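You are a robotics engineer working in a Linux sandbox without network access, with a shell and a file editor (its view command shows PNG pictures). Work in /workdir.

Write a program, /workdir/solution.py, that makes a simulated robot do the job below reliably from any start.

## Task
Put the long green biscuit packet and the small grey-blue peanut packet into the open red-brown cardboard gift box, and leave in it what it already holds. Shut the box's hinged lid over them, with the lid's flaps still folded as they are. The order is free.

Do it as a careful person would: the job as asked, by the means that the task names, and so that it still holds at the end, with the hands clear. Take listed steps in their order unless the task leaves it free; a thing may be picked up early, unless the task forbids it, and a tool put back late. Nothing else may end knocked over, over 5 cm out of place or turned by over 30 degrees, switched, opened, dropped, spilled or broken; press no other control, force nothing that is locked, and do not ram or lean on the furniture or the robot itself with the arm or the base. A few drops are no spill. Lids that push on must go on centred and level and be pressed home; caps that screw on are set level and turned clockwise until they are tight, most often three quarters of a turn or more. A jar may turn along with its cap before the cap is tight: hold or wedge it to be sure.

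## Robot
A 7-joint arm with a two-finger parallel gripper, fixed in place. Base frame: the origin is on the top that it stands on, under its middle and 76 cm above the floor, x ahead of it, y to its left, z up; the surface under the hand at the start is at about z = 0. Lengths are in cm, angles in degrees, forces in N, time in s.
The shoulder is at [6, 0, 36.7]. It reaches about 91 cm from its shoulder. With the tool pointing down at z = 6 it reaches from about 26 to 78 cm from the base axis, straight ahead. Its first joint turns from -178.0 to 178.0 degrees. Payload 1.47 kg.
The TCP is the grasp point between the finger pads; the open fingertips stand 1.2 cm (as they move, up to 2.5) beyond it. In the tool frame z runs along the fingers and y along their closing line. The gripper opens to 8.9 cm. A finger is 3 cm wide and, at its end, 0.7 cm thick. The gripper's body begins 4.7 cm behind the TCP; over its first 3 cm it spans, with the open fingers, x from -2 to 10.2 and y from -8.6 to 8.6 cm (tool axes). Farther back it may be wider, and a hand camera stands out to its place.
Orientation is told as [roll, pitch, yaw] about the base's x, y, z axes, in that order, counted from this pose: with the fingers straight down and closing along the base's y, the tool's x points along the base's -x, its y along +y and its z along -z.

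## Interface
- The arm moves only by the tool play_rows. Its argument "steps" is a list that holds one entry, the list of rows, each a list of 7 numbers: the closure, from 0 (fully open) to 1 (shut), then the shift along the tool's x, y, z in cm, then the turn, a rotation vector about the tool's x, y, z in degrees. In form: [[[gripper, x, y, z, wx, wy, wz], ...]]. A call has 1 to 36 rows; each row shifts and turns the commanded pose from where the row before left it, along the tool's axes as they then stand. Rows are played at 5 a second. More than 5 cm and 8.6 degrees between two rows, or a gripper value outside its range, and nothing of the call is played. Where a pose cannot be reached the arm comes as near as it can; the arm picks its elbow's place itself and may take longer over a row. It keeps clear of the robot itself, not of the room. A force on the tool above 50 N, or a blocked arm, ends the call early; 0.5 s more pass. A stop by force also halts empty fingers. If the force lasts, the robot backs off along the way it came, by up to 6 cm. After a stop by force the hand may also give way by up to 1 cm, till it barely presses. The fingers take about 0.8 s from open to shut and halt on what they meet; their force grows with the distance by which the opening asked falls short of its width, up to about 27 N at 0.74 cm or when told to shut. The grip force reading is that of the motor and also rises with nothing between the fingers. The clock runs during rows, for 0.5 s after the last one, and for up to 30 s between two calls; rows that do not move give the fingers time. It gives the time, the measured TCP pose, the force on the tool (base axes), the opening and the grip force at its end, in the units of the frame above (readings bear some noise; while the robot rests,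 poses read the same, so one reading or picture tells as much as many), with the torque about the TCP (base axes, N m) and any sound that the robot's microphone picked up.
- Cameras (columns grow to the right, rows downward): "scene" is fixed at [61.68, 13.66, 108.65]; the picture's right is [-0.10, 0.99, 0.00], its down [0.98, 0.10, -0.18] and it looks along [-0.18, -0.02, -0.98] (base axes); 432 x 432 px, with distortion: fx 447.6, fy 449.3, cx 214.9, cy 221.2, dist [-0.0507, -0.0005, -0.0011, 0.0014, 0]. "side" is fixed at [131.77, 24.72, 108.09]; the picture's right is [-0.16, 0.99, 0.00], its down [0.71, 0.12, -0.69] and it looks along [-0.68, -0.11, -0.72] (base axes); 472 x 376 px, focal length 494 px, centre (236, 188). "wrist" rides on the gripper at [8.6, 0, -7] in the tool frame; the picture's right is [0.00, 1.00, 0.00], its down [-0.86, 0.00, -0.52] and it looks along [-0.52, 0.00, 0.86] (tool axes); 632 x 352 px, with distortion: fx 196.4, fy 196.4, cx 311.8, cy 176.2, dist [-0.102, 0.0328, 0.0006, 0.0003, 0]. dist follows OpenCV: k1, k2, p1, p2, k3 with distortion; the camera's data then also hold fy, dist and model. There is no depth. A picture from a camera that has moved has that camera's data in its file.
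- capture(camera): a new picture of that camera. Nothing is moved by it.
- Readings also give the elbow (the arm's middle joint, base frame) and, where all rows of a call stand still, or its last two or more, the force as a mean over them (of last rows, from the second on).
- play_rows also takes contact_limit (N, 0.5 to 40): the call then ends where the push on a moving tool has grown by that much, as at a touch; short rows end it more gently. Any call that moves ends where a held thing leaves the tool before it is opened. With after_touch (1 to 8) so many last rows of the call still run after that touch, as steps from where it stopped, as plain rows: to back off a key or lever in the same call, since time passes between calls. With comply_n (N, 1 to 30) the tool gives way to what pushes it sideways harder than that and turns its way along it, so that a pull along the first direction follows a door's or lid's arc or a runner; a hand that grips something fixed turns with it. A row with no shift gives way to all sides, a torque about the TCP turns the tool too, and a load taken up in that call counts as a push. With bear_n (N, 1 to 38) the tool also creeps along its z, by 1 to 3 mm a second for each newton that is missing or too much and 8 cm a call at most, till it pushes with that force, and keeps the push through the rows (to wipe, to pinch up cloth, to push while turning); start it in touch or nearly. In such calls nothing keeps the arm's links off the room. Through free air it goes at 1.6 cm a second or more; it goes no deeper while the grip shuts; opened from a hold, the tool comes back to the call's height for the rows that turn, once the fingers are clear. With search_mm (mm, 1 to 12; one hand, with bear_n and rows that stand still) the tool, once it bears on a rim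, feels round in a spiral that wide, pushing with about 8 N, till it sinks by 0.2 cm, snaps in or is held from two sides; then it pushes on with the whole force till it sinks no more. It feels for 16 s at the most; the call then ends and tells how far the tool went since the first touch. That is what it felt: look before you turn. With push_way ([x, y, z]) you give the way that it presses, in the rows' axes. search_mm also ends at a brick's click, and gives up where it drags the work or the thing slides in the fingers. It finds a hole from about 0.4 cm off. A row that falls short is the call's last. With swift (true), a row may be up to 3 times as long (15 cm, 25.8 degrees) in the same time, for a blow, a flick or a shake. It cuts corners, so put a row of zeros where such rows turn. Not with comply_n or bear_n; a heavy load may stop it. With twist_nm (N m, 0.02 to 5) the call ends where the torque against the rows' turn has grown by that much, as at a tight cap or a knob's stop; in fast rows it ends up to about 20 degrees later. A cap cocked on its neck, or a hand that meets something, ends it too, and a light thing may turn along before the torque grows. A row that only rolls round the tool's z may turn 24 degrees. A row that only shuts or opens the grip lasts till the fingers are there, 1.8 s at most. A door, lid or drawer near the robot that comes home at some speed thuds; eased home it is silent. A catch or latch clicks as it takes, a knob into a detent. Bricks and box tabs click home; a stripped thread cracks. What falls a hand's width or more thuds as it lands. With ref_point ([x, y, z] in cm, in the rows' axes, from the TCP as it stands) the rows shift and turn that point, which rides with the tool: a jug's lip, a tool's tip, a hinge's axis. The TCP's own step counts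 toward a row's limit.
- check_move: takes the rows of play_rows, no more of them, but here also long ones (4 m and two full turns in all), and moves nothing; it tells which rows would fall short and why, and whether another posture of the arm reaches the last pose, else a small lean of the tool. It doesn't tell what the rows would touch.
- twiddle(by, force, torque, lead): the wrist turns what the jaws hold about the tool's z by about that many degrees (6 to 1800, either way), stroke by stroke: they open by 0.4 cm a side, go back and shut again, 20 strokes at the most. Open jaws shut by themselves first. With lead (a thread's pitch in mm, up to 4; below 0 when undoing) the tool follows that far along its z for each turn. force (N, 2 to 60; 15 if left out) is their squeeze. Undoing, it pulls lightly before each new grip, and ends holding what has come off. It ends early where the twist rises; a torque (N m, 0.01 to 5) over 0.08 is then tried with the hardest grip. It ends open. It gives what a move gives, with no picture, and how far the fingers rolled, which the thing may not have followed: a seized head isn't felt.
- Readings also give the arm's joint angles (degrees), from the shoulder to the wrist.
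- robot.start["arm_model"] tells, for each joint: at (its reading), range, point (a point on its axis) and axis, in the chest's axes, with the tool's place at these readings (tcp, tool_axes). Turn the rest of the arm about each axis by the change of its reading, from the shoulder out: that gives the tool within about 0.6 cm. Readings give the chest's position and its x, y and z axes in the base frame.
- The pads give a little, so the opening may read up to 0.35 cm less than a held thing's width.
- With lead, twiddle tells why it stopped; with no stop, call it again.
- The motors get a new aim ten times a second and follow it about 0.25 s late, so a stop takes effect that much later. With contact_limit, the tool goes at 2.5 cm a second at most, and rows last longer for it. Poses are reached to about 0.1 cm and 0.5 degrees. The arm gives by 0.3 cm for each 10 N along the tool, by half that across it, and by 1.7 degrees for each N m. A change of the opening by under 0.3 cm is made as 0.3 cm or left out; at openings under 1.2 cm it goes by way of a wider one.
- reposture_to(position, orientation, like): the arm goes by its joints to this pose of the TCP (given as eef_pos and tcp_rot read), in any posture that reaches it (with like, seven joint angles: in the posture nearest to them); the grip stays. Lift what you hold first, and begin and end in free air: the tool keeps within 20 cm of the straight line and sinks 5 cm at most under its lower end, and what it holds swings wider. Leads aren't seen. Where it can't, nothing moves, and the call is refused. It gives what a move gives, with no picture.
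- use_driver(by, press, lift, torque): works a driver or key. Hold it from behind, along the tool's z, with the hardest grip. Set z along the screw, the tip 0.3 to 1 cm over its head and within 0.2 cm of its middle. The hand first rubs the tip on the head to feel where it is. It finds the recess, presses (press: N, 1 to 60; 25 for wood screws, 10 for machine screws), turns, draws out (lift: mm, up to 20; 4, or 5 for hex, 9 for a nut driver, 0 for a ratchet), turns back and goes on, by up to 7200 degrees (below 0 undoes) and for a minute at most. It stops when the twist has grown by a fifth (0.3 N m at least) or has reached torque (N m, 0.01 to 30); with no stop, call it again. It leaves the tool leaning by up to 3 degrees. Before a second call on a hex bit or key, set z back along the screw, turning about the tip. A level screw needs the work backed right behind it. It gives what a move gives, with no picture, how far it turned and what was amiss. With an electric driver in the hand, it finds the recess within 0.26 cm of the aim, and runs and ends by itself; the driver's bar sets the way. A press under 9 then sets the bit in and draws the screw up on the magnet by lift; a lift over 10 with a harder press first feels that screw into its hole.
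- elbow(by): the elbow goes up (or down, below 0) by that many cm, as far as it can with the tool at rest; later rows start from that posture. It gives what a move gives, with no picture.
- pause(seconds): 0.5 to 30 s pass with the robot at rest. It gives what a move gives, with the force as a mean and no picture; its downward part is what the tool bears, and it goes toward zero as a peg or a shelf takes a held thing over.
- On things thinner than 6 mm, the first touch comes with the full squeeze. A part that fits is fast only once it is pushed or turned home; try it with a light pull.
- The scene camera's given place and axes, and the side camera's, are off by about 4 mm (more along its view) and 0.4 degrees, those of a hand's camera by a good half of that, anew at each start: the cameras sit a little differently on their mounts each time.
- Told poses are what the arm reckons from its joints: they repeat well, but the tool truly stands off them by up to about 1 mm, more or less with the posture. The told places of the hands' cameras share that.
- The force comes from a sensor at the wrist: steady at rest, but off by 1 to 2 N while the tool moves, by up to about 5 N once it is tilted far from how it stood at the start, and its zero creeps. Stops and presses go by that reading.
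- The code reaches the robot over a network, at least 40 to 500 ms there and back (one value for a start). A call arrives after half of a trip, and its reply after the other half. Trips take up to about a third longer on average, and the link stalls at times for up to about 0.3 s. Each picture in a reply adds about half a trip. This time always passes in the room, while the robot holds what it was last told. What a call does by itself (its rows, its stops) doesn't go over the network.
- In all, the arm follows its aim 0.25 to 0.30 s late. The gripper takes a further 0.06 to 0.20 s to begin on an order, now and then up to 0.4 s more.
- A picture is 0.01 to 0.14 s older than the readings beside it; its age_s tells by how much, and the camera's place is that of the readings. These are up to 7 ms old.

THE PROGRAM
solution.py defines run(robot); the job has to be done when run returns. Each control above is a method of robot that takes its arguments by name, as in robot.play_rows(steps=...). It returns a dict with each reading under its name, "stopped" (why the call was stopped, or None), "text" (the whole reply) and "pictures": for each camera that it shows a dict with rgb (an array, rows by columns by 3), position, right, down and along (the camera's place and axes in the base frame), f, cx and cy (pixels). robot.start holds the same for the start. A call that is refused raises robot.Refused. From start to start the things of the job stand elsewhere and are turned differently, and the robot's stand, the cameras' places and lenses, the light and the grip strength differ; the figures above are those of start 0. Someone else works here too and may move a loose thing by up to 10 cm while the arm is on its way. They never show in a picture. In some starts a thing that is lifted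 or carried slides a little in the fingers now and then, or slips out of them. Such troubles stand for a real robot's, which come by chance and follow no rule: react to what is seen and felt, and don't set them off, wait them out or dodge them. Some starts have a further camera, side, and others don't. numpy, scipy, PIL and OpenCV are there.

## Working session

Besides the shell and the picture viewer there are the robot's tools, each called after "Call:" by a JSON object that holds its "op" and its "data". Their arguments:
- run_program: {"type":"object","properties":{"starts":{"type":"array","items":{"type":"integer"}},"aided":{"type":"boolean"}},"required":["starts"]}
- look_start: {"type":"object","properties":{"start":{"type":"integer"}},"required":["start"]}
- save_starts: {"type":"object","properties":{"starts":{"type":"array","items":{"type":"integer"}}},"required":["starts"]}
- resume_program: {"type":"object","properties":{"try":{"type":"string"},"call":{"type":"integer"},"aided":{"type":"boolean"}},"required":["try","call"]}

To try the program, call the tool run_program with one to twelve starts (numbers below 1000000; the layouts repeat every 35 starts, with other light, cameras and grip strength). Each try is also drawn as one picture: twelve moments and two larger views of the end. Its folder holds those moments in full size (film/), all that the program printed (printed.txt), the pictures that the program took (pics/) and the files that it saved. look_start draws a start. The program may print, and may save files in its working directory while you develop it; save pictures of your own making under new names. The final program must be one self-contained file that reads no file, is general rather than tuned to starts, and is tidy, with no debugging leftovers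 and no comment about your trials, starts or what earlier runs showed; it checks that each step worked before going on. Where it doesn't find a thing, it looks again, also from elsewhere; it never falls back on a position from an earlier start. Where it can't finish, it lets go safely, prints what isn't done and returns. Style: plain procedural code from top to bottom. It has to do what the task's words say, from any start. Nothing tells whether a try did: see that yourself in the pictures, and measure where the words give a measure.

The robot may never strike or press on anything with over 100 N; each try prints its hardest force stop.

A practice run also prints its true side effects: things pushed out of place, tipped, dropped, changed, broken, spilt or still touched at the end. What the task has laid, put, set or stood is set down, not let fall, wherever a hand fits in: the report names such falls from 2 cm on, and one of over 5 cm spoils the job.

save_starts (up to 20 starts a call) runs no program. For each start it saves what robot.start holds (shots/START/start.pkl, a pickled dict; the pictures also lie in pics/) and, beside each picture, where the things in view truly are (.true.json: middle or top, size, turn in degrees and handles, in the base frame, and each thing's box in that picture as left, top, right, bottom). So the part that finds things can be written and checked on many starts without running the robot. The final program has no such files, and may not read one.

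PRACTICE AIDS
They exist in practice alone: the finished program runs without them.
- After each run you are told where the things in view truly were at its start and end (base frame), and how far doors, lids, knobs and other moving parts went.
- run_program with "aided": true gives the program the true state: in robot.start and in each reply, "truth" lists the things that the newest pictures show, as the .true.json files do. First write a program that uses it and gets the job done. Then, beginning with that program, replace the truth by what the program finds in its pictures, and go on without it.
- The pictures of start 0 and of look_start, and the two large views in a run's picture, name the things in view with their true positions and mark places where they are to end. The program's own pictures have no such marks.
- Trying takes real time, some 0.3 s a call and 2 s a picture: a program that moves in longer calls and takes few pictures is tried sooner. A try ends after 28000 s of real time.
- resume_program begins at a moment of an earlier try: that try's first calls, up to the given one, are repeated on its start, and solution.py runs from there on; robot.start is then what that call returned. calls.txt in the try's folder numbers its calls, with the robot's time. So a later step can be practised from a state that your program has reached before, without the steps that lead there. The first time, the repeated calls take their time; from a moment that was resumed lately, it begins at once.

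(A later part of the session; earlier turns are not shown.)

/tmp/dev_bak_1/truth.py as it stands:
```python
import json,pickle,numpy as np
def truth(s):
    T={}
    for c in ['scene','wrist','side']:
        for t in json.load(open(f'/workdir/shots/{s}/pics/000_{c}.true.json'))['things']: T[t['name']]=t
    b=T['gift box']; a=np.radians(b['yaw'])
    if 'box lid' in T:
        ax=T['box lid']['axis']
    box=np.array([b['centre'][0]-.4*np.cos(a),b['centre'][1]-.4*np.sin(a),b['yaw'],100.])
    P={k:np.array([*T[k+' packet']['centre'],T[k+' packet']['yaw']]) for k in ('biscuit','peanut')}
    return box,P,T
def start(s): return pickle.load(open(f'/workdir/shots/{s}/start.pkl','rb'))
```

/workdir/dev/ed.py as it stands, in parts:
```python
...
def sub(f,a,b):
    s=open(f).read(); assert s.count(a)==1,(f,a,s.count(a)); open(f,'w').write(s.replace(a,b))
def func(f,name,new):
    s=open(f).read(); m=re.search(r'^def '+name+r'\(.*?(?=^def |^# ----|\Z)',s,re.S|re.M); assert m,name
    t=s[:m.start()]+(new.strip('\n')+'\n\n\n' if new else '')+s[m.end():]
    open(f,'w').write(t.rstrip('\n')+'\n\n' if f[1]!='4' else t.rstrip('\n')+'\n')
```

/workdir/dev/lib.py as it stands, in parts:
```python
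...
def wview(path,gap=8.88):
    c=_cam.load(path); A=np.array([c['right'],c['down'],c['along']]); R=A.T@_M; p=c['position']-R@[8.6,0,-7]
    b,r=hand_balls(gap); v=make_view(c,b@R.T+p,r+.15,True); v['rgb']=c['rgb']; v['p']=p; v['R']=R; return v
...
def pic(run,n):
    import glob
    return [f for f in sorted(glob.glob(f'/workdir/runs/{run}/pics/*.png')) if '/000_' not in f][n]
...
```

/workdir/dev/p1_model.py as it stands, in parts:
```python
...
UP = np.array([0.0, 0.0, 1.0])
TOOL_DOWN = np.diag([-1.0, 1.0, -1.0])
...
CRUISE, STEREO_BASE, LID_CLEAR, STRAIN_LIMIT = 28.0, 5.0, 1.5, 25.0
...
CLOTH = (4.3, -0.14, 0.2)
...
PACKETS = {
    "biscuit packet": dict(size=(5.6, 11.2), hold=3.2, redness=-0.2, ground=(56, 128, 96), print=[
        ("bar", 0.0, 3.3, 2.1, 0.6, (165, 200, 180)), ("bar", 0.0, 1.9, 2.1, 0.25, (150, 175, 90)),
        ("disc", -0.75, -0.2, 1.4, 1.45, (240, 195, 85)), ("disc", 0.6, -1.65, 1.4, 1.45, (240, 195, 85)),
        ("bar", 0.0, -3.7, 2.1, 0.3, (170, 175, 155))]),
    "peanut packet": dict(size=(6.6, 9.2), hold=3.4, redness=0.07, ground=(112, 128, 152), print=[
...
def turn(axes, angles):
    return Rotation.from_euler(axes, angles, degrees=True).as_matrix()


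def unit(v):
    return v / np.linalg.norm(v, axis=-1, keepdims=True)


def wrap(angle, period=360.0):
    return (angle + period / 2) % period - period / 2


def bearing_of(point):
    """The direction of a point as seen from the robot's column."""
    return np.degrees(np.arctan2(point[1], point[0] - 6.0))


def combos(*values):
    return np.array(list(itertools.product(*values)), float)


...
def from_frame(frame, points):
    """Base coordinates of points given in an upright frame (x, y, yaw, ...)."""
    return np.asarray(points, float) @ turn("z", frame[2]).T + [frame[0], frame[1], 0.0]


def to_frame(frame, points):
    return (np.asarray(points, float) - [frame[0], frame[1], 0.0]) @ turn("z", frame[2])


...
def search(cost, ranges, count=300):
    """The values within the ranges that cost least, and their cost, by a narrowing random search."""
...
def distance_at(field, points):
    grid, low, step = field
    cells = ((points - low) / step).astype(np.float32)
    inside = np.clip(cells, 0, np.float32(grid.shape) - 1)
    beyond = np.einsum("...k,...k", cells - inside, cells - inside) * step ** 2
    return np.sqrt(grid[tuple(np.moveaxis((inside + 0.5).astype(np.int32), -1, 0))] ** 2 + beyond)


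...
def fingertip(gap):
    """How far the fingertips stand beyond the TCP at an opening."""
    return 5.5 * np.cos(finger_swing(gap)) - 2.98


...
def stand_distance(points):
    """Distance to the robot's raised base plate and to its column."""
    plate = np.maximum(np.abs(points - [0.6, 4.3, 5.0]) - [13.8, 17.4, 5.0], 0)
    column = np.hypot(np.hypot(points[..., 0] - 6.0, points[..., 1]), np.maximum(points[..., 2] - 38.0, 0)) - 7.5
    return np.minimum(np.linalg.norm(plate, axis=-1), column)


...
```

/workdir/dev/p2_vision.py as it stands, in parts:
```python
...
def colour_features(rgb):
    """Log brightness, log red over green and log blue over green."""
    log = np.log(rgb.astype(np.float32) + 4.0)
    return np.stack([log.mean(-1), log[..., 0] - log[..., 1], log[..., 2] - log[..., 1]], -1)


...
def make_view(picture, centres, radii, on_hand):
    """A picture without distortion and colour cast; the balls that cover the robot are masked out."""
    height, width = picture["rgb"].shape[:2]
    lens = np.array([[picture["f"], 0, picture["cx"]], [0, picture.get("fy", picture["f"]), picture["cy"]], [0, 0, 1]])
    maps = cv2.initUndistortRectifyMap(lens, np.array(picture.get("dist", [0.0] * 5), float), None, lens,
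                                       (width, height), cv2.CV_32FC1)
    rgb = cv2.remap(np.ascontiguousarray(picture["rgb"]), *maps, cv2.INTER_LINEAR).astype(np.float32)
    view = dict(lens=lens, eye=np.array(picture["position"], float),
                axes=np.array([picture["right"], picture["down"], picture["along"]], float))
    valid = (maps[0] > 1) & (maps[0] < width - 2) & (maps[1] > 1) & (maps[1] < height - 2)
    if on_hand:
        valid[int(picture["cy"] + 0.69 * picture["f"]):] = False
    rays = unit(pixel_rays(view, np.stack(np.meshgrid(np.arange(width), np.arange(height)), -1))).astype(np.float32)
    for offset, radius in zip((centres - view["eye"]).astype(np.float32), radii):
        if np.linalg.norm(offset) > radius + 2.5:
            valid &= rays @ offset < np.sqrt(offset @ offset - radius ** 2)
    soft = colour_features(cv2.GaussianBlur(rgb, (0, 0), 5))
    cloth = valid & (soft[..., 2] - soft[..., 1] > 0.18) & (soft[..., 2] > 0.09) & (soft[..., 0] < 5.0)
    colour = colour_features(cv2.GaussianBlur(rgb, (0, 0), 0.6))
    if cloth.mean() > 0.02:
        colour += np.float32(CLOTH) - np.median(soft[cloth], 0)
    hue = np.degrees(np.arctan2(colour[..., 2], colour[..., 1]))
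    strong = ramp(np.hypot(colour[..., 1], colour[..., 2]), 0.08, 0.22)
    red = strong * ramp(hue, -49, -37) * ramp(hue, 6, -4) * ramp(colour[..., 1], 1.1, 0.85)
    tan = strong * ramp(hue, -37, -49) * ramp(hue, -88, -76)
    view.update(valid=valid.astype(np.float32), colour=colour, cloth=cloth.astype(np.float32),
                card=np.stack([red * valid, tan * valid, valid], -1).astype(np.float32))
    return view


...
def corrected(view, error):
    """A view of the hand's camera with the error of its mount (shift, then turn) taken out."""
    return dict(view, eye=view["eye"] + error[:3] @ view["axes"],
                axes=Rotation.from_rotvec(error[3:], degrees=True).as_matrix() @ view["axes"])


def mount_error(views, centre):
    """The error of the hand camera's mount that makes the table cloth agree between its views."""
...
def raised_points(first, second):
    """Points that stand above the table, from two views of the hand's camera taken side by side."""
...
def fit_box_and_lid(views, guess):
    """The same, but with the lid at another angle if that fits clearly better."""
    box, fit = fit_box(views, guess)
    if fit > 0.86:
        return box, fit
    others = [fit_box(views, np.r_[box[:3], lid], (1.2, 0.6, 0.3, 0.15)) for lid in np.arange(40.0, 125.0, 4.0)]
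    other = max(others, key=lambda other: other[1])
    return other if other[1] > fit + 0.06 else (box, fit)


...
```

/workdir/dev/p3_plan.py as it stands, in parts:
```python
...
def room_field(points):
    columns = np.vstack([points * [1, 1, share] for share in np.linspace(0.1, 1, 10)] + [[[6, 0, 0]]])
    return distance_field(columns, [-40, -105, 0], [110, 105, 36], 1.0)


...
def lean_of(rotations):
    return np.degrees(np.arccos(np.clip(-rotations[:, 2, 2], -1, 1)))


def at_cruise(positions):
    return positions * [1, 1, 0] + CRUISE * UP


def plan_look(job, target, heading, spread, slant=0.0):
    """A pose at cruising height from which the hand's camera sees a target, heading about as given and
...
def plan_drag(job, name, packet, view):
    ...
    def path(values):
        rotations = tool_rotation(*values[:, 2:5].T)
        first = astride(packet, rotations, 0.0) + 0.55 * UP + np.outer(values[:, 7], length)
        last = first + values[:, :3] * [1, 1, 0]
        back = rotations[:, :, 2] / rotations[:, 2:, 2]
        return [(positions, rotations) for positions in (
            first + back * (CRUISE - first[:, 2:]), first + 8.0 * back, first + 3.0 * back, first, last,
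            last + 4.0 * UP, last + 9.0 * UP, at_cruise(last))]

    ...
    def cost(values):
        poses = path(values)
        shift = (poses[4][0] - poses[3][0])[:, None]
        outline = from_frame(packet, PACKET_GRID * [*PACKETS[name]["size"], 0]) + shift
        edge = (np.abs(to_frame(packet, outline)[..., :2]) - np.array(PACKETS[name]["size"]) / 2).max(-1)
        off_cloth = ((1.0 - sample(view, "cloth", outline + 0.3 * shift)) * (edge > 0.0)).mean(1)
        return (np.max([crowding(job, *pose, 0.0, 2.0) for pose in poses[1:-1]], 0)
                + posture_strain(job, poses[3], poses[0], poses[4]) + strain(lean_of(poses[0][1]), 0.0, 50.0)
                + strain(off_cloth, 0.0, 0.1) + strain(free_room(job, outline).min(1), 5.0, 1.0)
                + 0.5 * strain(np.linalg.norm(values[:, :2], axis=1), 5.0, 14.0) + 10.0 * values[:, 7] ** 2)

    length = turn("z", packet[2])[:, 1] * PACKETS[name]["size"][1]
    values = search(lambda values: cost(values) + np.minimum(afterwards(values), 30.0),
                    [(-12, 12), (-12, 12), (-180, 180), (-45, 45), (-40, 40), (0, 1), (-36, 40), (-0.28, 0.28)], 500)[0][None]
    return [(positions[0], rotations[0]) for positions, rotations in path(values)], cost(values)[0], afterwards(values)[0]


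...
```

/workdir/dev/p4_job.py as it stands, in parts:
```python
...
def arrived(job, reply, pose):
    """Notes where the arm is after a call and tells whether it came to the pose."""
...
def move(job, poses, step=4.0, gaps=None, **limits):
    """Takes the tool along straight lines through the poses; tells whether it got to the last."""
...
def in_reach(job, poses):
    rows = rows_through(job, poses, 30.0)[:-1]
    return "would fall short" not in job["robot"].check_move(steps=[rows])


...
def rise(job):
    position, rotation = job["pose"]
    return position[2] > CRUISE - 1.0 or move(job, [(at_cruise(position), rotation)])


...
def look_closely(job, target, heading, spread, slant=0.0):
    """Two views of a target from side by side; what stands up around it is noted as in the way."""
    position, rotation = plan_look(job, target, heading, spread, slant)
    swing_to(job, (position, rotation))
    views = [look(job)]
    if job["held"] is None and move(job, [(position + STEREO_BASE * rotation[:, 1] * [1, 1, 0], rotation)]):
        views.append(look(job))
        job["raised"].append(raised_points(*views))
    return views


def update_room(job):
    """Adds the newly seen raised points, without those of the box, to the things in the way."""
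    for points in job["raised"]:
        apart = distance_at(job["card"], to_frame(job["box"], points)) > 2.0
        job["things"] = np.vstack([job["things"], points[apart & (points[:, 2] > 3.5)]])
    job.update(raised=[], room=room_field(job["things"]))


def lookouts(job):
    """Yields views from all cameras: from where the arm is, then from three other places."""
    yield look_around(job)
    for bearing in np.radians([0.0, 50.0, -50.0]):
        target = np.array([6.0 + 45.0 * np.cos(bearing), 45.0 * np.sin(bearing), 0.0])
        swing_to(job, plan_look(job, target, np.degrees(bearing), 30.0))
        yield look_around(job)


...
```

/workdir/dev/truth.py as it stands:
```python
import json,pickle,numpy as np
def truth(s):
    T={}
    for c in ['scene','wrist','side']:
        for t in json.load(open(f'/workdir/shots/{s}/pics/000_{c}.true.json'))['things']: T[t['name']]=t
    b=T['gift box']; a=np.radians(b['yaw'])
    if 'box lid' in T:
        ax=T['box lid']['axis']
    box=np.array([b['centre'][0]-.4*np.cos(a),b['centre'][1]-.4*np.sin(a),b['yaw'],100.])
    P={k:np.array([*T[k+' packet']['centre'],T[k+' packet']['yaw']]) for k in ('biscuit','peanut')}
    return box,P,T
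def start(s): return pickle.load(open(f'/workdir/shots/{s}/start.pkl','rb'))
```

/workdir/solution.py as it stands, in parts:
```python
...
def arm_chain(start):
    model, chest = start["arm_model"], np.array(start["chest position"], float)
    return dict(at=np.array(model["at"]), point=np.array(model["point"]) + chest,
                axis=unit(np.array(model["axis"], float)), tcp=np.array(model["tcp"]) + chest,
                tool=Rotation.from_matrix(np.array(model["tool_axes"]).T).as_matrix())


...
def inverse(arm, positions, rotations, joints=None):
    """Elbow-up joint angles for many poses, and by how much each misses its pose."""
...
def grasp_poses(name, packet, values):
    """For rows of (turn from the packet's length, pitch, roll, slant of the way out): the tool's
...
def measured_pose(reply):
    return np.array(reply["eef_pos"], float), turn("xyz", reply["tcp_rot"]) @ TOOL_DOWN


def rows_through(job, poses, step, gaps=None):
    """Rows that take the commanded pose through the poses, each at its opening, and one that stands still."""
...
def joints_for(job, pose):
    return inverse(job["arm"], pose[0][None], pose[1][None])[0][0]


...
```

View /tmp/m.png

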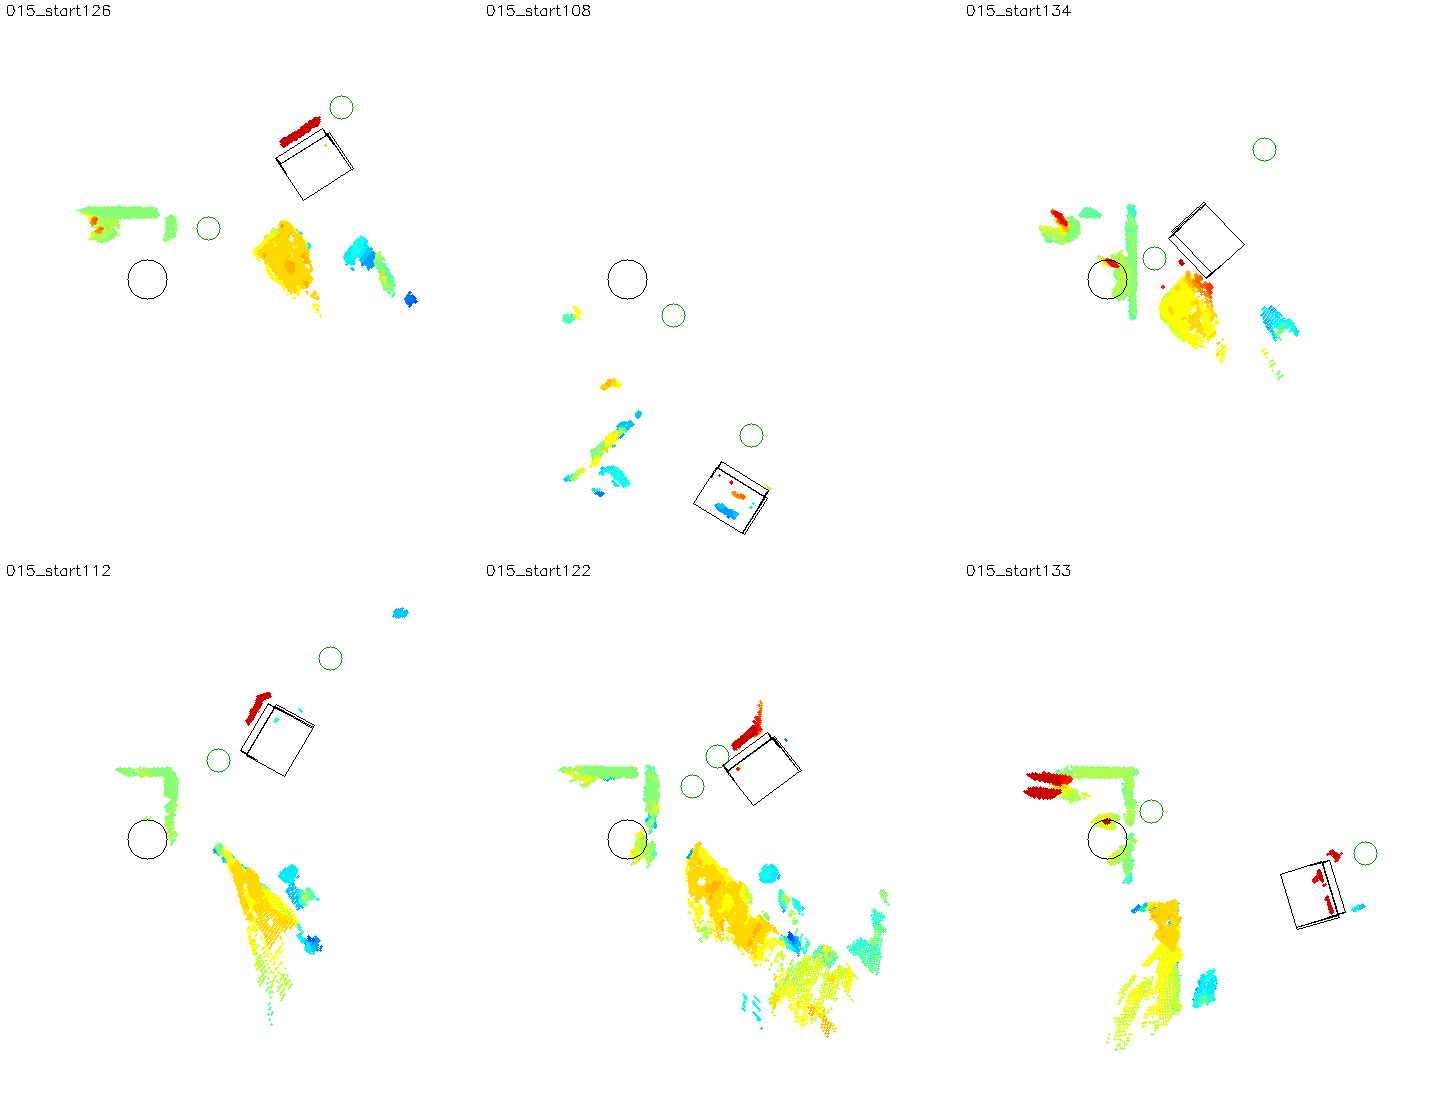

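```bash
cd /workdir/dev && cat > t16.py <<'E'
# drags in runs: planned and achieved
from lib import *
import re,glob
for f in sorted(glob.glob('/workdir/runs/*/log.txt')):
    if f.split('/')[3][:3]<sys.argv[1]: continue
    L=open(f).read().split('\n')
    for i,l in enumerate(L):
        if not l.startswith('plan_drag'): continue
        nm=l[11:15]; pk=np.array(re.search(r'\[(.*?)\]',l)[1].split(),float)
        ats=[];after=None
        for m in L[i+1:]:
            a=re.match(r'\s+([\d.]+) at (\[.*?\]) (\[.*?\]) gap ([\d.]+) F (\[.*?\])',m)
            if a: ats.append([eval(a[k]) for k in range(2,6)])
            if m.startswith('right_colour'): after=np.array(re.search(r'\[(.*?)\]',m)[1].split(),float); break
            if m.startswith('held'): break
        low=[a for a in ats if a[0][2]<4.6 and a[2]<.5]
        if not low or after is None: continue
        p,r,g,F=low[0]; R=turn('xyz',r)@TOOL_DOWN; first=np.array(re.findall(r'\(\[([^\]]*?)\] <3>\)',l)[3].split(),float)
        tip=to_frame(pk,first+fingertip(0)*R[:,2]); sh=(p-first)*[1,1,0]; Z=turn('z',pk[2])
        print(f.split('/')[3],nm,'tip',tip.round(1),'plan',(sh@Z)[:2].round(1),'got',((np.r_[after[:2]-pk[:2],0])@Z)[:2].round(1),'turn %.0f'%wrap(after[2]-pk[2]),'lean %.0f'%lean_of(R[None])[0],'x_z %.2f y_z %.2f'%(R[2,0],R[2,1]),'along %.2f'%(unit(sh)@R[:,2]),'F',F)
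E
python3 t16.py 011
```

```text
011_start20 pean tip [-0.3 -0.1  1.4] plan [6.5 2.3] got [5.4 2.2] turn -16 lean 24 x_z -0.34 y_z -0.22 along -0.40 F [0.2, -0.5, -0.3]
013_start100 pean tip [-0.  -0.3  1.5] plan [3.9 6.2] got [2.9 5.5] turn -22 lean 26 x_z 0.38 y_z 0.20 along -0.40 F [-0.4, 0.6, 0.0]
013_start73 pean tip [ 0.3 -0.1  1.4] plan [-7.9  1.4] got [-6.9  1.5] turn 2 lean 23 x_z -0.37 y_z 0.13 along -0.40 F [-0.6, -0.3, 0.7]
013_start77 bisc tip [-0.1  0.3  1.5] plan [ 3.4 -7. ] got [ 3.2 -6. ] turn -10 lean 27 x_z 0.44 y_z 0.11 along -0.45 F [-0.3, 1.4, 1.2]
013_start87 bisc tip [ 0.3 -0.1  1.4] plan [-5.6 -8.3] got [-2.6 -2.5] turn 34 lean 25 x_z -0.42 y_z -0.10 along -0.12 F [-0.2, 0.2, 0.0]
013_start91 bisc tip [ 0.1 -0.4  1.7] plan [ 5.5 11.6] got [ 5.5 11.2] turn -2 lean 39 x_z -0.62 y_z 0.10 along -0.52 F [0.5, -0.2, 0.6]
013_start93 bisc tip [-0.2  0.1  1.3] plan [ 9.8 -5.4] got [ 9.4 -5.1] turn -2 lean 21 x_z 0.29 y_z 0.20 along -0.35 F [1.1, -1.0, 0.7]
013_start96 bisc tip [ 0.1 -0.3  1.5] plan [-3.2  9. ] got [-2.7  7.8] turn 4 lean 30 x_z 0.50 y_z 0.05 along -0.50 F [0.0, 0.1, 0.5]
013_start97 bisc tip [0.  0.3 1.2] plan [-1.4 -7.1] got [-1.3 -6.5] turn 6 lean 21 x_z 0.15 y_z -0.33 along -0.36 F [0.0, -0.1, 0.1]
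013_start97 pean tip [0.2 0.1 1.2] plan [-4.6 -0.8] got [-4.2 -0.6] turn 4 lean 15 x_z -0.23 y_z 0.12 along -0.25 F [-0.6, -0.3, 0.9]
013_start98 bisc tip [-0.2 -0.3  1.5] plan [5.8 6.4] got [5.2 6.2] turn -4 lean 29 x_z -0.37 y_z 0.30 along -0.47 F [-0.1, 0.2, 0.3]
015_start108 pean tip [0.5 0.1 1.3] plan [-1.1 11. ] got [-0.7 10.2] turn -2 lean 24 x_z -0.17 y_z 0.37 along 0.09 F [-0.1, 0.3, 0.1]
015_start112 bisc tip [-0.5 -1.5  1.3] plan [ 8.  -4.2] got [ 7.2 -3.7] turn -6 lean 35 x_z 0.13 y_z 0.56 along -0.58 F [0.2, 0.3, 1.0]
015_start122 bisc tip [ 0.4 -0.1  1.3] plan [-5.1 -5.5] got [-4.5 -5. ] turn -2 lean 29 x_z -0.14 y_z 0.47 along -0.32 F [0.5, 0.0, 0.7]
015_start124 pean tip [-0.3 -0.2  1.1] plan [ 0.5 11.1] got [ 0.1 10.7] turn -2 lean 21 x_z -0.06 y_z -0.36 along -0.08 F [-0.7, 0.7, 1.1]
015_start125 pean tip [-0.4  0.3  1.2] plan [5.5 6.5] got [5.  6.5] turn 0 lean 32 x_z -0.02 y_z -0.53 along -0.11 F [-0.2, 0.7, 1.2]
015_start126 bisc tip [0.5 2.2 1.7] plan [ 6.3 11.3] got [-0.1  0. ] turn 0 lean 44 x_z 0.32 y_z 0.61 along -0.64 F [-0.1, -0.1, 0.0]
015_start126 bisc tip [0.4 1.7 2.1] plan [ 6.9 11.7] got [-0.  -0.2] turn -2 lean 52 x_z 0.71 y_z 0.35 along -0.74 F [-0.1, 0.2, -0.1]
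015_start126 bisc tip [0.5 2.4 1.7] plan [ 4.9 11.6] got [-0.1 -0.1] turn 0 lean 44 x_z 0.34 y_z 0.60 along -0.66 F [-0.1, 0.0, -0.2]
015_start128 bisc tip [-0.2 -0.5  1. ] plan [ 9.2 -5.2] got [ 8.8 -4.9] turn -2 lean 21 x_z 0.01 y_z -0.36 along -0.36 F [1.4, -0.2, 0.8]
015_start131 bisc tip [-0.1  0.2  1.2] plan [-0.1  9.6] got [-0.1  9.2] turn 0 lean 33 x_z -0.08 y_z 0.54 along -0.54 F [0.8, -0.4, 1.3]
015_start133 bisc tip [-0.1 -0.5  1.7] plan [11.  6.] got [9.  5.9] turn -36 lean 42 x_z 0.39 y_z 0.54 along -0.63 F [-0.5, -0.1, 0.4]
015_start133 pean tip [0.2 0.4 1.1] plan [-3.6  5.7] got [-2.9  5.1] turn 6 lean 26 x_z -0.03 y_z 0.44 along -0.41 F [-0.4, -0.1, 1.1]
015_start135 pean tip [-0.3  1.   1.2] plan [1.1 9.2] got [0.8 0.8] turn 10 lean 30 x_z -0.11 y_z 0.49 along -0.50 F [-0.5, -0.2, 0.1]
015_start135 pean tip [-0.2 -0.9  1.4] plan [1.8 8.4] got [1.5 7.6] turn -2 lean 24 x_z 0.28 y_z 0.29 along -0.32 F [-0.8, 0.4, 1.3]
```

```bash
cd /workdir/dev && cat x_creep.py | head -30; cat ed.py; cat p1_* p2_* p3_* p4_* > ../solution.py; cat >> ../solution.py <<'E'
def run(robot):
    np.set_printoptions(precision=2, suppress=True, linewidth=200)
    import pickle
    arm = arm_chain(robot.start) if "arm_model" in robot.start else None
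    job = dict(robot=robot, arm=arm, reply=robot.start, pose=measured_pose(robot.start), gap=0.0)
    packet = np.array([15.55, -20.8, 146., 1.3])
    (rotation,), (position,), (way,) = grasp_poses("peanut packet", packet, np.array([[-1.33, -5.59, 1.63, 0.19]]))
    pose = position + way, rotation
    print(pose[0], joints_for(job, pose), inverse(arm, pose[0][None], pose[1][None])[1])
    orientation = Rotation.from_matrix(pose[1] @ TOOL_DOWN).as_euler("xyz", degrees=True)
    print(robot.check_move(steps=[rows_through(job, [pose], 30.0)[:-1]]))
    try:
        print(robot.reposture_to(position=pose[0].tolist(), orientation=orientation.tolist(), like=joints_for(job, pose).tolist())["text"])
    except robot.Refused as e:
        print("refused", e)
    try:
        print(robot.reposture_to(position=pose[0].tolist(), orientation=orientation.tolist())["text"])
    except robot.Refused as e:
        print("refused", e)
E
```

```text
np.set_printoptions(precision=1, suppress=True, linewidth=200)
def run(robot):
    job = dict(robot=robot, arm=arm_chain(robot.start), cameras=[], reply=robot.start, pose=measured_pose(robot.start), gap=FULL_GAP, mount=np.zeros(6), held=None, packed={})
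    T = {t["name"]: t for t in robot.start["truth"][::-1]}
    b = T["gift box"]; job.update(box=np.array([*b["centre"][:2], b["yaw"], 100.]), card=box_field(100.), room=room_field(np.zeros((0, 3))))
    rb = np.hypot(b["centre"][0] - 6, b["centre"][1])
    A = [(27,3,6,o) for o in (0,1,-1,2)]+[(-25,3,6,o) for o in (0,1,-1)]
    B = [(35,0,0,o) for o in (0,1,-1,2)]+[(25,5,14,o) for o in (0,1,-1)]
    name, trials = {35: ("biscuit packet", A), 32: ("biscuit packet", B), 67: ("peanut packet", A), 62: ("peanut packet", B)}[min((35,32,67,62), key=lambda r: abs(r - rb))]
    packet = np.array([*T[name]["centre"][:2], T[name]["yaw"], 1.3]); W = PACKETS[name]["size"][0]; H = PACKETS[name]["hold"]; home = packet.copy()
    def true():
        r = robot.capture(camera="wrist")
        c = [t["centre"] for t in r["truth"] if t["name"] == name]
        return np.array(min(c, key=lambda c: np.linalg.norm(c[:2] - packet[:2]))) if c else np.full(3, np.nan)
    for trial in trials:
        swing_to(job, plan_look(job, np.r_[packet[:2], 1.3], np.degrees(np.arctan2(packet[1], packet[0] - 6)), 60.))
        packet, q = fit_packet([look(job)], name, packet, 12.0, [1.3])
        if q < .55: print("lost", q); return
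        vals = np.array([[f + trial[2], trial[0], trial[1], 0] for f in (0, 180)], float)
        cs = grasp_strain(job, name, packet, vals); v = vals[cs.argmin()][None]
        a = np.radians(packet[2] + 90 + v[0, 0]); packet[:2] += trial[3] * np.sign(trial[0]) * np.array([np.cos(a), np.sin(a)])
        (R,), (p,), (way,) = grasp_poses(name, packet, v)
        swing_to(job, (p + way, R)); move(job, [(p + .2 * way, R)], gaps=[W + APPROACH]); close_on(job, name, packet, R)
        F = job["reply"]["finger_force"]
        rel = lambda: (true() - measured_pose(job["reply"])[0]) @ measured_pose(job["reply"])[1]
        r0 = rel(); move(job, [(p + 8 * UP, R)], 1.5); out = [rel() - r0]
        h = np.r_[home[:2], 12.]
        for k in range(4):
            path = [(h + a, turn("xyz", e) @ R) for a, e in (([4,0,0],[18,0,20]), ([0,4,3],[0,18,0]), ([-4,0,0],[-18,0,-20]), ([0,-4,3],[0,-18,0]), ([0,0,0],[0,0,0]))]
import re
def sub(f,a,b):
    s=open(f).read(); assert s.count(a)==1,(f,a,s.count(a)); open(f,'w').write(s.replace(a,b))
def func(f,name,new):
    s=open(f).read(); m=re.search(r'^def '+name+r'\(.*?(?=^def |^# ----|\Z)',s,re.S|re.M); assert m,name
    t=s[:m.start()]+(new.strip('\n')+'\n\n\n' if new else '')+s[m.end():]
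    open(f,'w').write(t.rstrip('\n')+'\n\n' if f[1]!='4' else t.rstrip('\n')+'\n')
```

Call:
{"op": "resume_program", "data": {"try": "015_start108", "call": 58}}

```text
start 108: the program ran to its end; ended at 156 s after 3 calls; force stops 0; side effects: biscuit packet was let fall 3 cm into its place; picture: runs/016_start108/film.png
truly, at the start (base frame, cm): biscuit packet middle [44.8, -50.5, 1.0], turned 43.0 degrees; gift box middle [38.3, -71.6, 3.2], turned -32.0 degrees; peanut packet middle [20.4, -11.8, 1.0], turned 151.0 degrees; box lid middle [42.3, -64.5, 13.0], turned to -10.1 degrees (shut 90.0, open -90.0)
truly, at the end (base frame, cm): biscuit packet middle [39.2, -71.4, 1.8]; gift box middle [38.3, -71.6, 3.2], turned -32.0 degrees; peanut packet middle [15.5, -21.3, 0.8]; box lid middle [42.3, -64.5, 13.0], turned to -10.2 degrees (shut 90.0, open -90.0); gift with a red bow middle [-0.2, -43.6, 10.0], turned 136.0 degrees; maroon gift middle [-0.1, -43.8, 3.2], turned 134.0 degrees
truly, parts that move: box lid turns from 90 (shut) to -90 (open) degrees: -10.1 at the start, -10.2 to -10.1 on the way, -10.2 at the end; box tuck flap turns from 90 (shut) to 0 (open) degrees: 102 at the start, 102 to 102 on the way, 102 at the end; box left lid wing turns from 90 (shut) to 0 (open) degrees: 88 at the start, 88 to 88 on the way, 88 at the end; box right lid wing turns from 90 (shut) to 0 (open) degrees: 88 at the start, 88 to 88 on the way, 88 at the end; upper blank front wall turns from 90 (shut) to 0 (open) degrees: 0.1 at the start, 0.1 to 0.1 on the way, 0.1 at the end; lower blank front wall turns from 90 (shut) to 0 (open) degrees: -0 at the start, -0 to -0 on the way, -0 at the end; lower blank right front tab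 turns from 90 (shut) to 0 (open) degrees: 0 at the start, 0 to 0 on the way, 0 at the end; upper blank right front tab turns from 90 (shut) to 0 (open) degrees: -0 at the start, -0 to -0 on the way, -0 at the end
[ 15.45 -21.27  28.  ] [-69.19 -43.89  -0.29 160.31   3.78  68.11  54.31] [0.]
{'stopped': None, 'text': 'every row is in reach', 'every row is in reach': '', 'pictures': {}}
refused it found no way there; nothing moved
time_s: 155.7
eef_pos: [15.45, -21.2, 28.01]
tcp_rot: [1.8, -5.6, 54.5]
wrist_force: [-0.1, 0.2, 0.0]
moment: [-0.05, -0.02, -0.01]
finger_gap: 0.0
finger_force: 18.8
joint angles: [-4.7, -74.2, -51.5, 156.3, -43.0, 90.1, 102.3]
elbow: [-21.49, -1.9, 47.82]
chest position: [0.0, 0.01, 36.7]
chest axes: [[1.0, 0.0, 0.0], [0.0, 1.0, 0.0], [0.0, 0.0, 1.0]]
```

```bash
cd /workdir/dev && cat > t17.py <<'E'
# cloth colour over cameras/starts
from lib import *
import glob
def est(rgb,valid):
    soft=colour_features(cv2.GaussianBlur(rgb,(0,0),5))
    cloth=valid&(soft[...,2]-soft[...,1]>.18)&(soft[...,2]>.09)&(soft[...,0]<5)
    old=np.median(soft[cloth],0); f0=cloth.mean()
    cloth=valid&(soft[...,2]-soft[...,1]>.12)&(soft[...,0]<5)
    for _ in range(3):
        m=np.median(soft[cloth],0); d=soft-m
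        cloth=valid&(d[...,2]-d[...,1]>-.16)&(d[...,2]>-.11)&(d[...,0]<.7)
    return old,f0,m,cloth.mean()
R=[]
for d in sorted(glob.glob('/workdir/runs/01[135]_*')):
    run=d.split('/')[-1]
    for n in (3,5):
        try: f=pic(run,n)
        except IndexError: continue
        if 'wrist' not in f: continue
        v=wview(f); o,f0,m,f1=est(v['rgb'].astype('f4'),v['valid']>0); R.append(np.r_[o,f0,m,f1]); 
        if f1>1.35*f0 or f1<.8*f0: print(run,n,o,'%.2f'%f0,m,'%.2f'%f1)
R=np.array(R); print(len(R)); print(np.percentile(R,[0,10,50,90,100],axis=0))
R=[]
for s in range(40):
    d=start(s)
    for c in ('scene','side'):
        rgb=d['pictures'][c]['rgb'].astype('f4') if c in d['pictures'] else None
        if rgb is None: continue
        o,f0,m,f1=est(rgb,np.ones(rgb.shape[:2],bool)); R.append(np.r_[o,f0,m,f1])
        if f1>1.35*f0 or f1<.8*f0: print(s,c,o,'%.2f'%f0,m,'%.2f'%f1)
R=np.array(R); print(len(R)); print(np.percentile(R,[0,10,50,90,100],axis=0))
E
python3 t17.py
```

```text
011_start17 3 [ 4.22 -0.14  0.15] 0.15 [ 4.27 -0.13  0.12] 0.23
011_start17 5 [ 4.31 -0.13  0.17] 0.26 [ 4.35 -0.12  0.14] 0.36
015_start134 3 [ 4.29 -0.11  0.15] 0.11 [ 4.34 -0.1   0.12] 0.19
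015_start134 5 [ 4.27 -0.12  0.17] 0.22 [ 4.32 -0.11  0.13] 0.32
62
[[ 4.01 -0.21  0.15  0.11  4.02 -0.21  0.12  0.19]
 [ 4.08 -0.19  0.17  0.2   4.09 -0.19  0.15  0.23]
 [ 4.23 -0.15  0.2   0.28  4.25 -0.14  0.19  0.27]
 [ 4.37 -0.11  0.24  0.33  4.37 -0.1   0.25  0.35]
 [ 4.54 -0.1   0.26  0.47  4.55 -0.09  0.28  0.42]]
2 scene [ 4.07 -0.06  0.16] 0.09 [ 4.14 -0.05  0.11] 0.24
2 side [ 4.3  -0.08  0.17] 0.18 [ 4.34 -0.07  0.13] 0.32
5 scene [ 4.23 -0.11  0.16] 0.26 [ 4.28 -0.1   0.13] 0.36
5 side [ 4.3  -0.1   0.16] 0.20 [ 4.35 -0.09  0.13] 0.30
6 side [ 4.38 -0.09  0.18] 0.18 [ 4.42 -0.08  0.14] 0.27
7 scene [ 4.18 -0.08  0.16] 0.18 [ 4.21 -0.08  0.14] 0.25
22 scene [ 4.35 -0.22  0.25] 0.34 [ 4.34 -0.22  0.27] 0.27
30 side [ 4.36 -0.08  0.16] 0.22 [ 4.4  -0.07  0.14] 0.33
32 scene [ 4.25 -0.1   0.15] 0.16 [ 4.31 -0.09  0.13] 0.23
36 side [ 4.32 -0.12  0.12] 0.16 [ 4.37 -0.11  0.1 ] 0.26
80
[[ 4.07 -0.28  0.12  0.09  4.09 -0.28  0.1   0.17]
 [ 4.19 -0.17  0.16  0.2   4.19 -0.18  0.14  0.23]
 [ 4.33 -0.13  0.19  0.29  4.35 -0.13  0.19  0.3 ]
 [ 4.5  -0.09  0.24  0.36  4.51 -0.09  0.24  0.36]
 [ 4.57 -0.06  0.28  0.53  4.58 -0.05  0.29  0.55]]
```

```bash
cd /workdir/dev && python3 - <<'E'
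from ed import *
sub('p2_vision.py','''    cloth = valid & (soft[..., 2] - soft[..., 1] > 0.18) & (soft[..., 2] > 0.09) & (soft[..., 0] < 5.0)
    colour = colour_features(cv2.GaussianBlur(rgb, (0, 0), 0.6))
    if cloth.mean() > 0.02:
        colour += np.float32(CLOTH) - np.median(soft[cloth], 0)
''','''    cloth, cast = valid & (soft[..., 2] - soft[..., 1] > 0.12) & (soft[..., 0] < 5.0), 0.0
    for _ in range(3):
        if cloth.mean() > 0.02:
            cast = np.median(soft[cloth], 0) - np.float32(CLOTH)
        bright, red, blue = np.moveaxis(soft - cast, -1, 0)
        cloth = valid & (blue - red > 0.18) & (blue > 0.09) & (bright < 5.0)
    colour = colour_features(cv2.GaussianBlur(rgb, (0, 0), 0.6)) - cast
''')
E
cat t11.py; python3 t11.py 015
```

```text
from lib import *
import glob
def fit2(views, box, mode, steps=(1.2,.6,.3,.15,.07)):
    box, moves = np.array(box, float), combos([0, -1, 1], [0, -1, 1], [0, -5, 5], [0])
    for step in steps:
        for _ in range(8):
            groups = [box + step * (moves + [0, 0, 0, swing]) for swing in ((0,) if mode=='fix' else (0, -5, 5))]
            score, total = np.hstack([card_agreement(card_sights(views, group[0], max(0.35, step)), group) for group in groups])
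            boxes = np.vstack(groups)
            q = score if mode=='fix' else score/np.maximum(total,1)
            if mode=='prior': q=q-.004*np.minimum(np.abs(boxes[:,3]-100),10)
            best=q.argmax(); box = boxes[best]
            if best == 0: break
    return box, score[best] / max(total[best], 120.0)
if __name__=='__main__':
  E={}
  for d in sorted(glob.glob('../runs/01[13]_*')):
    run=d.split('/')[-1]; box=truth(int(run.split('start')[1])%35)[0]
    V=[wview(pic(run,n)) for n in (3,4,5,6)]; e=mount_error(V,box); V=[corrected(v,e) for v in V]; o=run
    for mode in ('fix','ratio','prior'):
        b,q=fit2(V,box+[.6,-.5,2,0],mode); er=np.r_[to_frame(box,[*b[:2],0])[:2],b[2:]-box[2:]]; o+=f' {er.round(1)} {q:.2f}'; E.setdefault(mode,[]).append(er)
    print(o,e.round(1))
  for m in E: print(m,np.mean(E[m],0),np.std(E[m],0))
011_start17 [0.2 0.1 0.5 0. ] 0.93 [  0.1   2.5   0.5 -10. ] 0.92 [ 0.1  1.2  0.1 -4.5] 0.95 [ 0.2  0.1  0.2  0.  -0.2  0.4]
011_start18 [0.1 0.  0.1 0. ] 0.90 [ 0.1  1.1 -0.2 -4.8] 0.92 [ 0.1  0.7 -0.2 -3. ] 0.92 [ 0.1  0.2  0.1 -0.1 -0.2  0.1]
011_start19 [ 0.3 -0.1 -0.2  0. ] 0.93 [ 0.3  0.9 -0.2 -4.5] 0.93 [ 0.3  0.  -0.2 -0.8] 0.93 [ 0.1 -0.   0.1  0.2 -0.2  0.1]
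011_start20 [ 0.1 -0.1  0.5  0. ] 0.88 [ 0.2  0.8  0.2 -4.5] 0.91 [ 0.2  0.8  0.2 -4.5] 0.91 [0.3 0.1 0.2 0.3 0.1 0.2]
011_start21 [ 0.1 -0.   0.1  0. ] 0.94 [ 0.   0.9 -0.2 -4.2] 0.94 [ 0.   0.3 -0.2 -1.5] 0.94 [ 0.2  0.  -0.1  0.2  0.1 -0.1]
011_start23 [0.3 0.1 0.8 0. ] 0.90 [ 0.3 -0.   0.8  1.2] 0.94 [ 0.3 -0.   0.8  1.2] 0.94 [ 0.1 -0.   0.2  0.3 -0.3  0.9]
011_start26 [ 0.1 -0.   0.1  0. ] 0.84 [  0.1   3.3   0.1 -14.3] 0.72 [  0.1   3.3   0.1 -14.3] 0.72 [ 0.1 -0.1  0.  -0.  -0.   0. ]
011_start29 [ 0.1 -0.  -0.2  0. ] 0.93 [ 0.2  1.5 -0.2 -6.4] 0.93 [ 0.1  1.  -0.2 -4.5] 0.94 [-0.   0.1 -0.3  0.1  0.1 -0.1]
011_start3 [ 0.1  0.4 -0.2  0. ] 0.94 [ 0.1  1.7 -0.2 -5.7] 0.93 [ 0.1  1.2 -0.2 -3.8] 0.94 [ 0.1  0.1  0.6  0.5 -0.1  0.1]
011_start7 [ 0.3 -0.   0.5  0. ] 0.92 [  0.2   5.2   0.1 -21.2] 0.85 [  0.2   5.2   0.1 -21.2] 0.85 [ 0.1 -0.   0.2 -0.1 -0.3  0. ]
013_start100 [0.2 0.2 0.2 0. ] 0.93 [  0.2   6.1  -0.2 -24.4] 0.78 [ 0.2  0.4  0.2 -1.2] 0.94 [ 0.   0.1  0.1 -0.  -0.2  0.2]
013_start73 [ 0.1  0.2 -0.2  0. ] 0.93 [ 0.2  1.  -0.2 -3.3] 0.93 [ 0.2  1.  -0.2 -3.3] 0.93 [ 0.2  0.   0.   0.2 -0.2  0.3]
013_start77 [ 0.3 -0.1  0.5  0. ] 0.89 [  0.3   5.7   0.1 -23.4] 0.78 [ 0.3  0.9  0.5 -4.5] 0.92 [ 0.1 -0.1 -0.2 -0.1 -0.1 -0. ]
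013_start87 [-0.  -0.  -0.2  0. ] 0.90 [-0.1  0.3 -0.2 -1.5] 0.92 [-0.1  0.3 -0.2 -1.5] 0.92 [0.2 0.2 0.4 0.4 0.2 0.2]
013_start91 [-0.1  0.3  0.1  0. ] 0.95 [-0.   1.   0.1 -3.3] 0.96 [-0.1  1.   0.1 -3. ] 0.96 [-0.   0.2  0.2  0.  -0.1 -0.4]
013_start93 [ 0.3  0.1 -0.2  0. ] 0.92 [ 0.3  0.1 -0.2  0.3] 0.92 [ 0.3  0.1 -0.2  0.3] 0.92 [ 0.1 -0.3  0.7  0.1 -0.  -0.2]
013_start96 [0.1 0.1 0.2 0. ] 0.87 [  0.1   2.8   0.1 -11.2] 0.77 [  0.1   2.8   0.1 -11.2] 0.77 [ 0.2  0.2  0.1  0.2  0.3 -0. ]
013_start97 [ 0.1 -0.1 -0.6  0. ] 0.90 [  0.1   6.2  -0.6 -25.5] 0.81 [  0.1   6.2  -0.6 -25.5] 0.81 [ 0.  -0.1  0.3 -0.1  0.2 -0.1]
013_start98 [0.2 0.2 0.2 0. ] 0.94 [ 0.2  0.9  0.2 -3.1] 0.94 [ 0.2  0.7  0.2 -2.2] 0.95 [ 0.4  0.2  0.5 -0.1  0.2 -0.3]
013_start99 [ 0.1 -0.1 -0.2  0. ] 0.92 [ 0.2  1.3  0.1 -5.7] 0.93 [ 0.2  1.3  0.1 -5.7] 0.93 [ 0.1  0.3  0.3  0.1  0.4 -0.1]
fix [0.14 0.05 0.07 0.  ] [0.1  0.14 0.36 0.  ]
ratio [ 0.16  2.16 -0.03 -8.78] [0.1  2.   0.32 8.24]
prior [ 0.15  1.42 -0.01 -5.73] [0.11 1.65 0.31 6.87]
```

```bash
cd /workdir/dev && cat > t11.py <<'E'
# t11.py glob : box-fit accuracy on the inspection views (#3..6) of tries
from lib import *
import glob
E=[]
for d in sorted(glob.glob(f'../runs/{sys.argv[1]}_*')):
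    run=d.split('/')[-1]; box=truth(int(run.split('start')[1])%35)[0]
    N=[n for n in range(9) if 'wrist' in pic(run,n)][1:5]
    V=[wview(pic(run,n)) for n in N]; e=mount_error(V,box); V=[corrected(v,e) for v in V]
    b,q=fit_box_and_lid(V,box+[.6,-.5,2,0]); er=np.r_[to_frame(box,[*b[:2],0])[:2],b[2:]-box[2:]]; E.append(er)
    print(run,er.round(1),'%.2f'%q,e.round(1))
print(np.mean(E,0),np.std(E,0))
E
python3 t11.py 015
```

```text
015_start108 [ 0.1  0.1 -1.   0. ] 0.86 [ 0.1 -0.1 -0.1 -0.   0.3 -0.2]
015_start112 [ 0.  -0.2 -0.2  0. ] 0.85 [-0.  -0.1 -0.1  0.2  0.2 -0.2]
015_start122 [-0.  -0.   0.1  0. ] 0.86 [ 0.2 -0.3 -0.4  0.3  0.1 -0.3]
015_start124 [ 0.1  0.2 -0.6  0. ] 0.86 [ 0.1  0.   0.3 -0.3  0.1 -0.1]
015_start125 [ 0.  -0.   0.5  0. ] 0.78 [ 0.2 -0.3 -0.2  0.1 -0.3 -0. ]
015_start126 [ 0.  -0.1 -0.6  0. ] 0.82 [ 0.2 -0.1  0.2  0.2  0.1  0.1]
015_start128 [-0.   0.  -0.2  0. ] 0.86 [-0.1  0.1  0.1  0.   0.1  0.2]
015_start131 [ 0.3 -0.1 -0.2  0. ] 0.82 [-0.1  0.1  0.   0.2 -0.2 -0.2]
015_start133 [0.1 0.  0.5 0. ] 0.87 [-0.   0.2 -0.5  0.   0.1  0. ]
015_start134 [ 0.1 -0.1 -0.2  0. ] 0.75 [ 0.2 -0.2 -0.7  0.2  0.1 -0.2]
015_start135 [ 0.   0.  -0.2  0. ] 0.90 [ 0.2  0.1 -0.1 -0.   0.1  0.1]
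[ 0.06 -0.03 -0.21  0.  ] [0.08 0.1  0.43 0.  ]
```

```bash
cd /workdir/dev && python3 - <<'E'
from ed import *
sub('p4_job.py','job["raised"].append(raised_points(*views))','job["raised"].append((views[0]["eye"], raised_points(*views)))')
func('p4_job.py','update_room','''
def update_room(job):
    """Adds the newly seen raised points to the things in the way, but none that may belong to the box or the robot."""
    for eye, points in job["raised"]:
        sights = eye + (points - eye) * (np.arange(0.0, 22.0)[:, None, None] - eye[2]) / (points[:, 2:] - eye[2])
        apart = distance_at(job["card"], to_frame(job["box"], sights)).min(0) > 2.0
        job["things"] = np.vstack([job["things"], points[apart & (points[:, 2] > 3.5) & (stand_distance(points) > 2.5)]])
    job.update(raised=[], room=room_field(job["things"]))
''')
func('p4_job.py','swing_to','''
def reposture(job, pose):
    orientation = Rotation.from_matrix(pose[1] @ TOOL_DOWN).as_euler("xyz", degrees=True)
    try:
        reply = job["robot"].reposture_to(position=pose[0].tolist(), orientation=orientation.tolist(),
                                          like=joints_for(job, pose).tolist())
    except job["robot"].Refused:
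        return False
    return arrived(job, reply, pose)


def swing_to(job, pose):
    """Goes by the joints, from cruising height, to a pose at cruising height, with the elbow up.
    Where the arm finds no such way, it goes in a straight line: from here, or else from a roomier place."""
    rise(job)
    if job["pose"][0][2] < CRUISE - 3.0:
        return False
    if reposture(job, pose):
        return True
    if not in_reach(job, [pose]):
        reposture(job, (at_cruise(ahead(bearing_of(pose[0]), 42.0)), pose[1]))
    return in_reach(job, [pose]) and move(job, [pose])
''')
sub('p4_job.py','''    for bearing in np.radians([0.0, 50.0, -50.0]):
        target = np.array([6.0 + 45.0 * np.cos(bearing), 45.0 * np.sin(bearing), 0.0])
        swing_to(job, plan_look(job, target, np.degrees(bearing), 30.0))
''','''    for bearing in (0.0, 50.0, -50.0):
        swing_to(job, plan_look(job, ahead(bearing, 45.0), bearing, 30.0))
''')
sub('p1_model.py','''def combos(''','''def ahead(bearing, distance):
    """The point of the table at that direction and distance from the robot's column."""
    return from_frame((6.0, 0.0, bearing), [distance, 0.0, 0.0])


def combos(''')
sub('p2_vision.py','other[1] > fit + 0.06','other[1] > fit + 0.1')
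sub('p3_plan.py',' + 0.55 * UP + np.outer(values[:, 7], length)',' + 0.2 * UP')
sub('p3_plan.py',''', 5.0, 14.0) + 10.0 * values[:, 7] ** 2)

    length = turn("z", packet[2])[:, 1] * PACKETS[name]["size"][1]
''',''', 5.0, 14.0))

''')
sub('p3_plan.py',', (-36, 40), (-0.28, 0.28)], 500)',', (-36, 40)], 500)')
E
cat t9.py; python3 t9.py 21 7 28 26 14 3 29 | cut -c1-220
```

```text
from lib import *
exec(open('t4.py').read().split('card=box_field')[0].split('import time')[1])
card=box_field(100.)
for s in map(int,sys.argv[1:]):
    box,P,T=truth(s); job=dict(arm=arm_chain(start(s)),box=box,card=card,room=room_field(truth_room(T)),packed={},held=None)
    V=start_views(start(s),('scene','side')); o=''
    for n in ('biscuit','peanut'):
        name=n+' packet'; pk=np.array([*P[n][:2],P[n][3],1.3])
        for attempt in range(3):
            v,c=plan_transfer(job,name,pk); g=v[None,:4]; gs=grasp_strain(job,name,pk,g)[0]
            o+=f' {n[0]} {c:.1f} g{gs:.1f} ({wrap(v[0],180):.0f} {v[1]:.0f} {v[2]:.0f})'
            if gs<=1.2+.6*attempt: break
            view=dict(V[0],cloth=np.maximum(V[0]['cloth'],1-V[0]['valid']))
            path,dc,after=plan_drag(job,name,pk,view); sh=(path[4][0]-path[3][0])[:2]
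            ok=not(dc>min(2+gs,25) or after>.8*gs)
            o+=f' DRAG{sh.round(0)} lean {lean_of(path[0][1][None])[0]:.0f} c{dc:.1f} a{after:.1f} {"" if ok else "NO"}'
            if not ok: break
            pk[:2]+=.85*sh
        held=held_points(name,pk,g,*grasp_poses(name,pk,g)[:2]); pts=to_frame(box,placed(held,*place_poses(job,held,v[None,4:])))[0]
        ax=pts[9]-pts[5]; nrm=unit(np.cross(ax,pts[12]-pts[2])); o+=f' t{np.degrees(np.arccos(abs(nrm[2]))):.0f} |'
        job['packed'][name]=np.array([*pts[7,:2],np.degrees(np.arctan2(ax[1],ax[0]))-90,1.3])
    print(s,o,flush=True)
21  b 58.4 g57.1 (8 40 -3) DRAG[-12.   2.] lean 57 c8.5 a1.5  b 2.2 g1.5 (-1 -23 -0) t8 | p 1.8 g0.4 (-1 -6 -0) t3 |
7  b 21.0 g19.9 (7 31 -6) DRAG[-3. -9.] lean 37 c2.1 a0.9  b 1.6 g0.8 (-1 -9 3) t5 | p 1.9 g0.4 (1 -8 -0) t7 |
28  b 14.5 g13.1 (-3 29 5) DRAG[-10.   7.] lean 40 c1.5 a0.5  b 1.2 g0.5 (-0 8 2) t9 | p 2.8 g1.4 (7 -14 1) DRAG[6. 1.] lean 27 c0.3 a0.5  p 1.9 g0.6 (-3 -10 -0) t2 |
26  b 11.6 g9.7 (8 37 -3) DRAG[-10.  -2.] lean 31 c0.8 a0.2  b 2.4 g0.2 (-2 -11 -0) t20 | p 2.6 g0.4 (-1 -5 0) t18 |
14  b 2.9 g1.9 (-3 -24 -3) DRAG[-6. -4.] lean 21 c0.3 a0.1  b 1.1 g0.1 (-0 8 0) t8 | p 1.8 g0.4 (-0 -3 0) t3 |
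3  b 3.5 g0.6 (-2 17 0) t17 | p 5.1 g2.9 (-13 22 1) DRAG[ 6. -6.] lean 24 c0.3 a0.4  p 3.3 g0.5 (1 -6 -1) t26 |
29  b 1.1 g0.1 (-1 -7 0) t10 | p 7.5 g5.2 (5 27 -1) DRAG[-2. 12.] lean 50 c3.3 a18.7 NO t11 |
```

```bash
cd /workdir/dev && grep -n "69.4 s\|71.7 s" ../runs/015_start126/calls.txt; cat p1_* p2_* p3_* p4_* > ../solution.py; cat >> ../solution.py <<'E'
def run(robot):
    np.set_printoptions(precision=2, suppress=True, linewidth=200)
    job = dict(robot=robot, arm=arm_chain(robot.start), reply=robot.start, pose=measured_pose(robot.start), gap=0.0)
    R = job["pose"][1]; first = np.array([62.85, 55.53, 3.43])
    def true():
        return [t["centre"] for t in robot.capture(camera="scene")["truth"] if t["name"] == "biscuit packet"]
    print(true())
    for dz in (0, -.2, -.35, -.5):
        ok = move(job, [(first + dz * UP, R)], 0.5, contact_limit=4.0); print(dz, ok, job["reply"]["eef_pos"], job["reply"]["wrist_force"])
        if dz == -.35:
            for k in (1, 2):
                ok = move(job, [(first + dz * UP + np.array([-11.7, 5.5, 0]) * k / 4, R)], 0.5, contact_limit=6.0); print(ok, job["reply"]["wrist_force"])
            move(job, [(job["pose"][0] + 5 * UP, R)]); move(job, [(job["pose"][0] + [-8, 4, 5], R)]); print(true()); return
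E
```

```text
20:20 69.4 s play_rows
22:22 71.7 s play_rows
```

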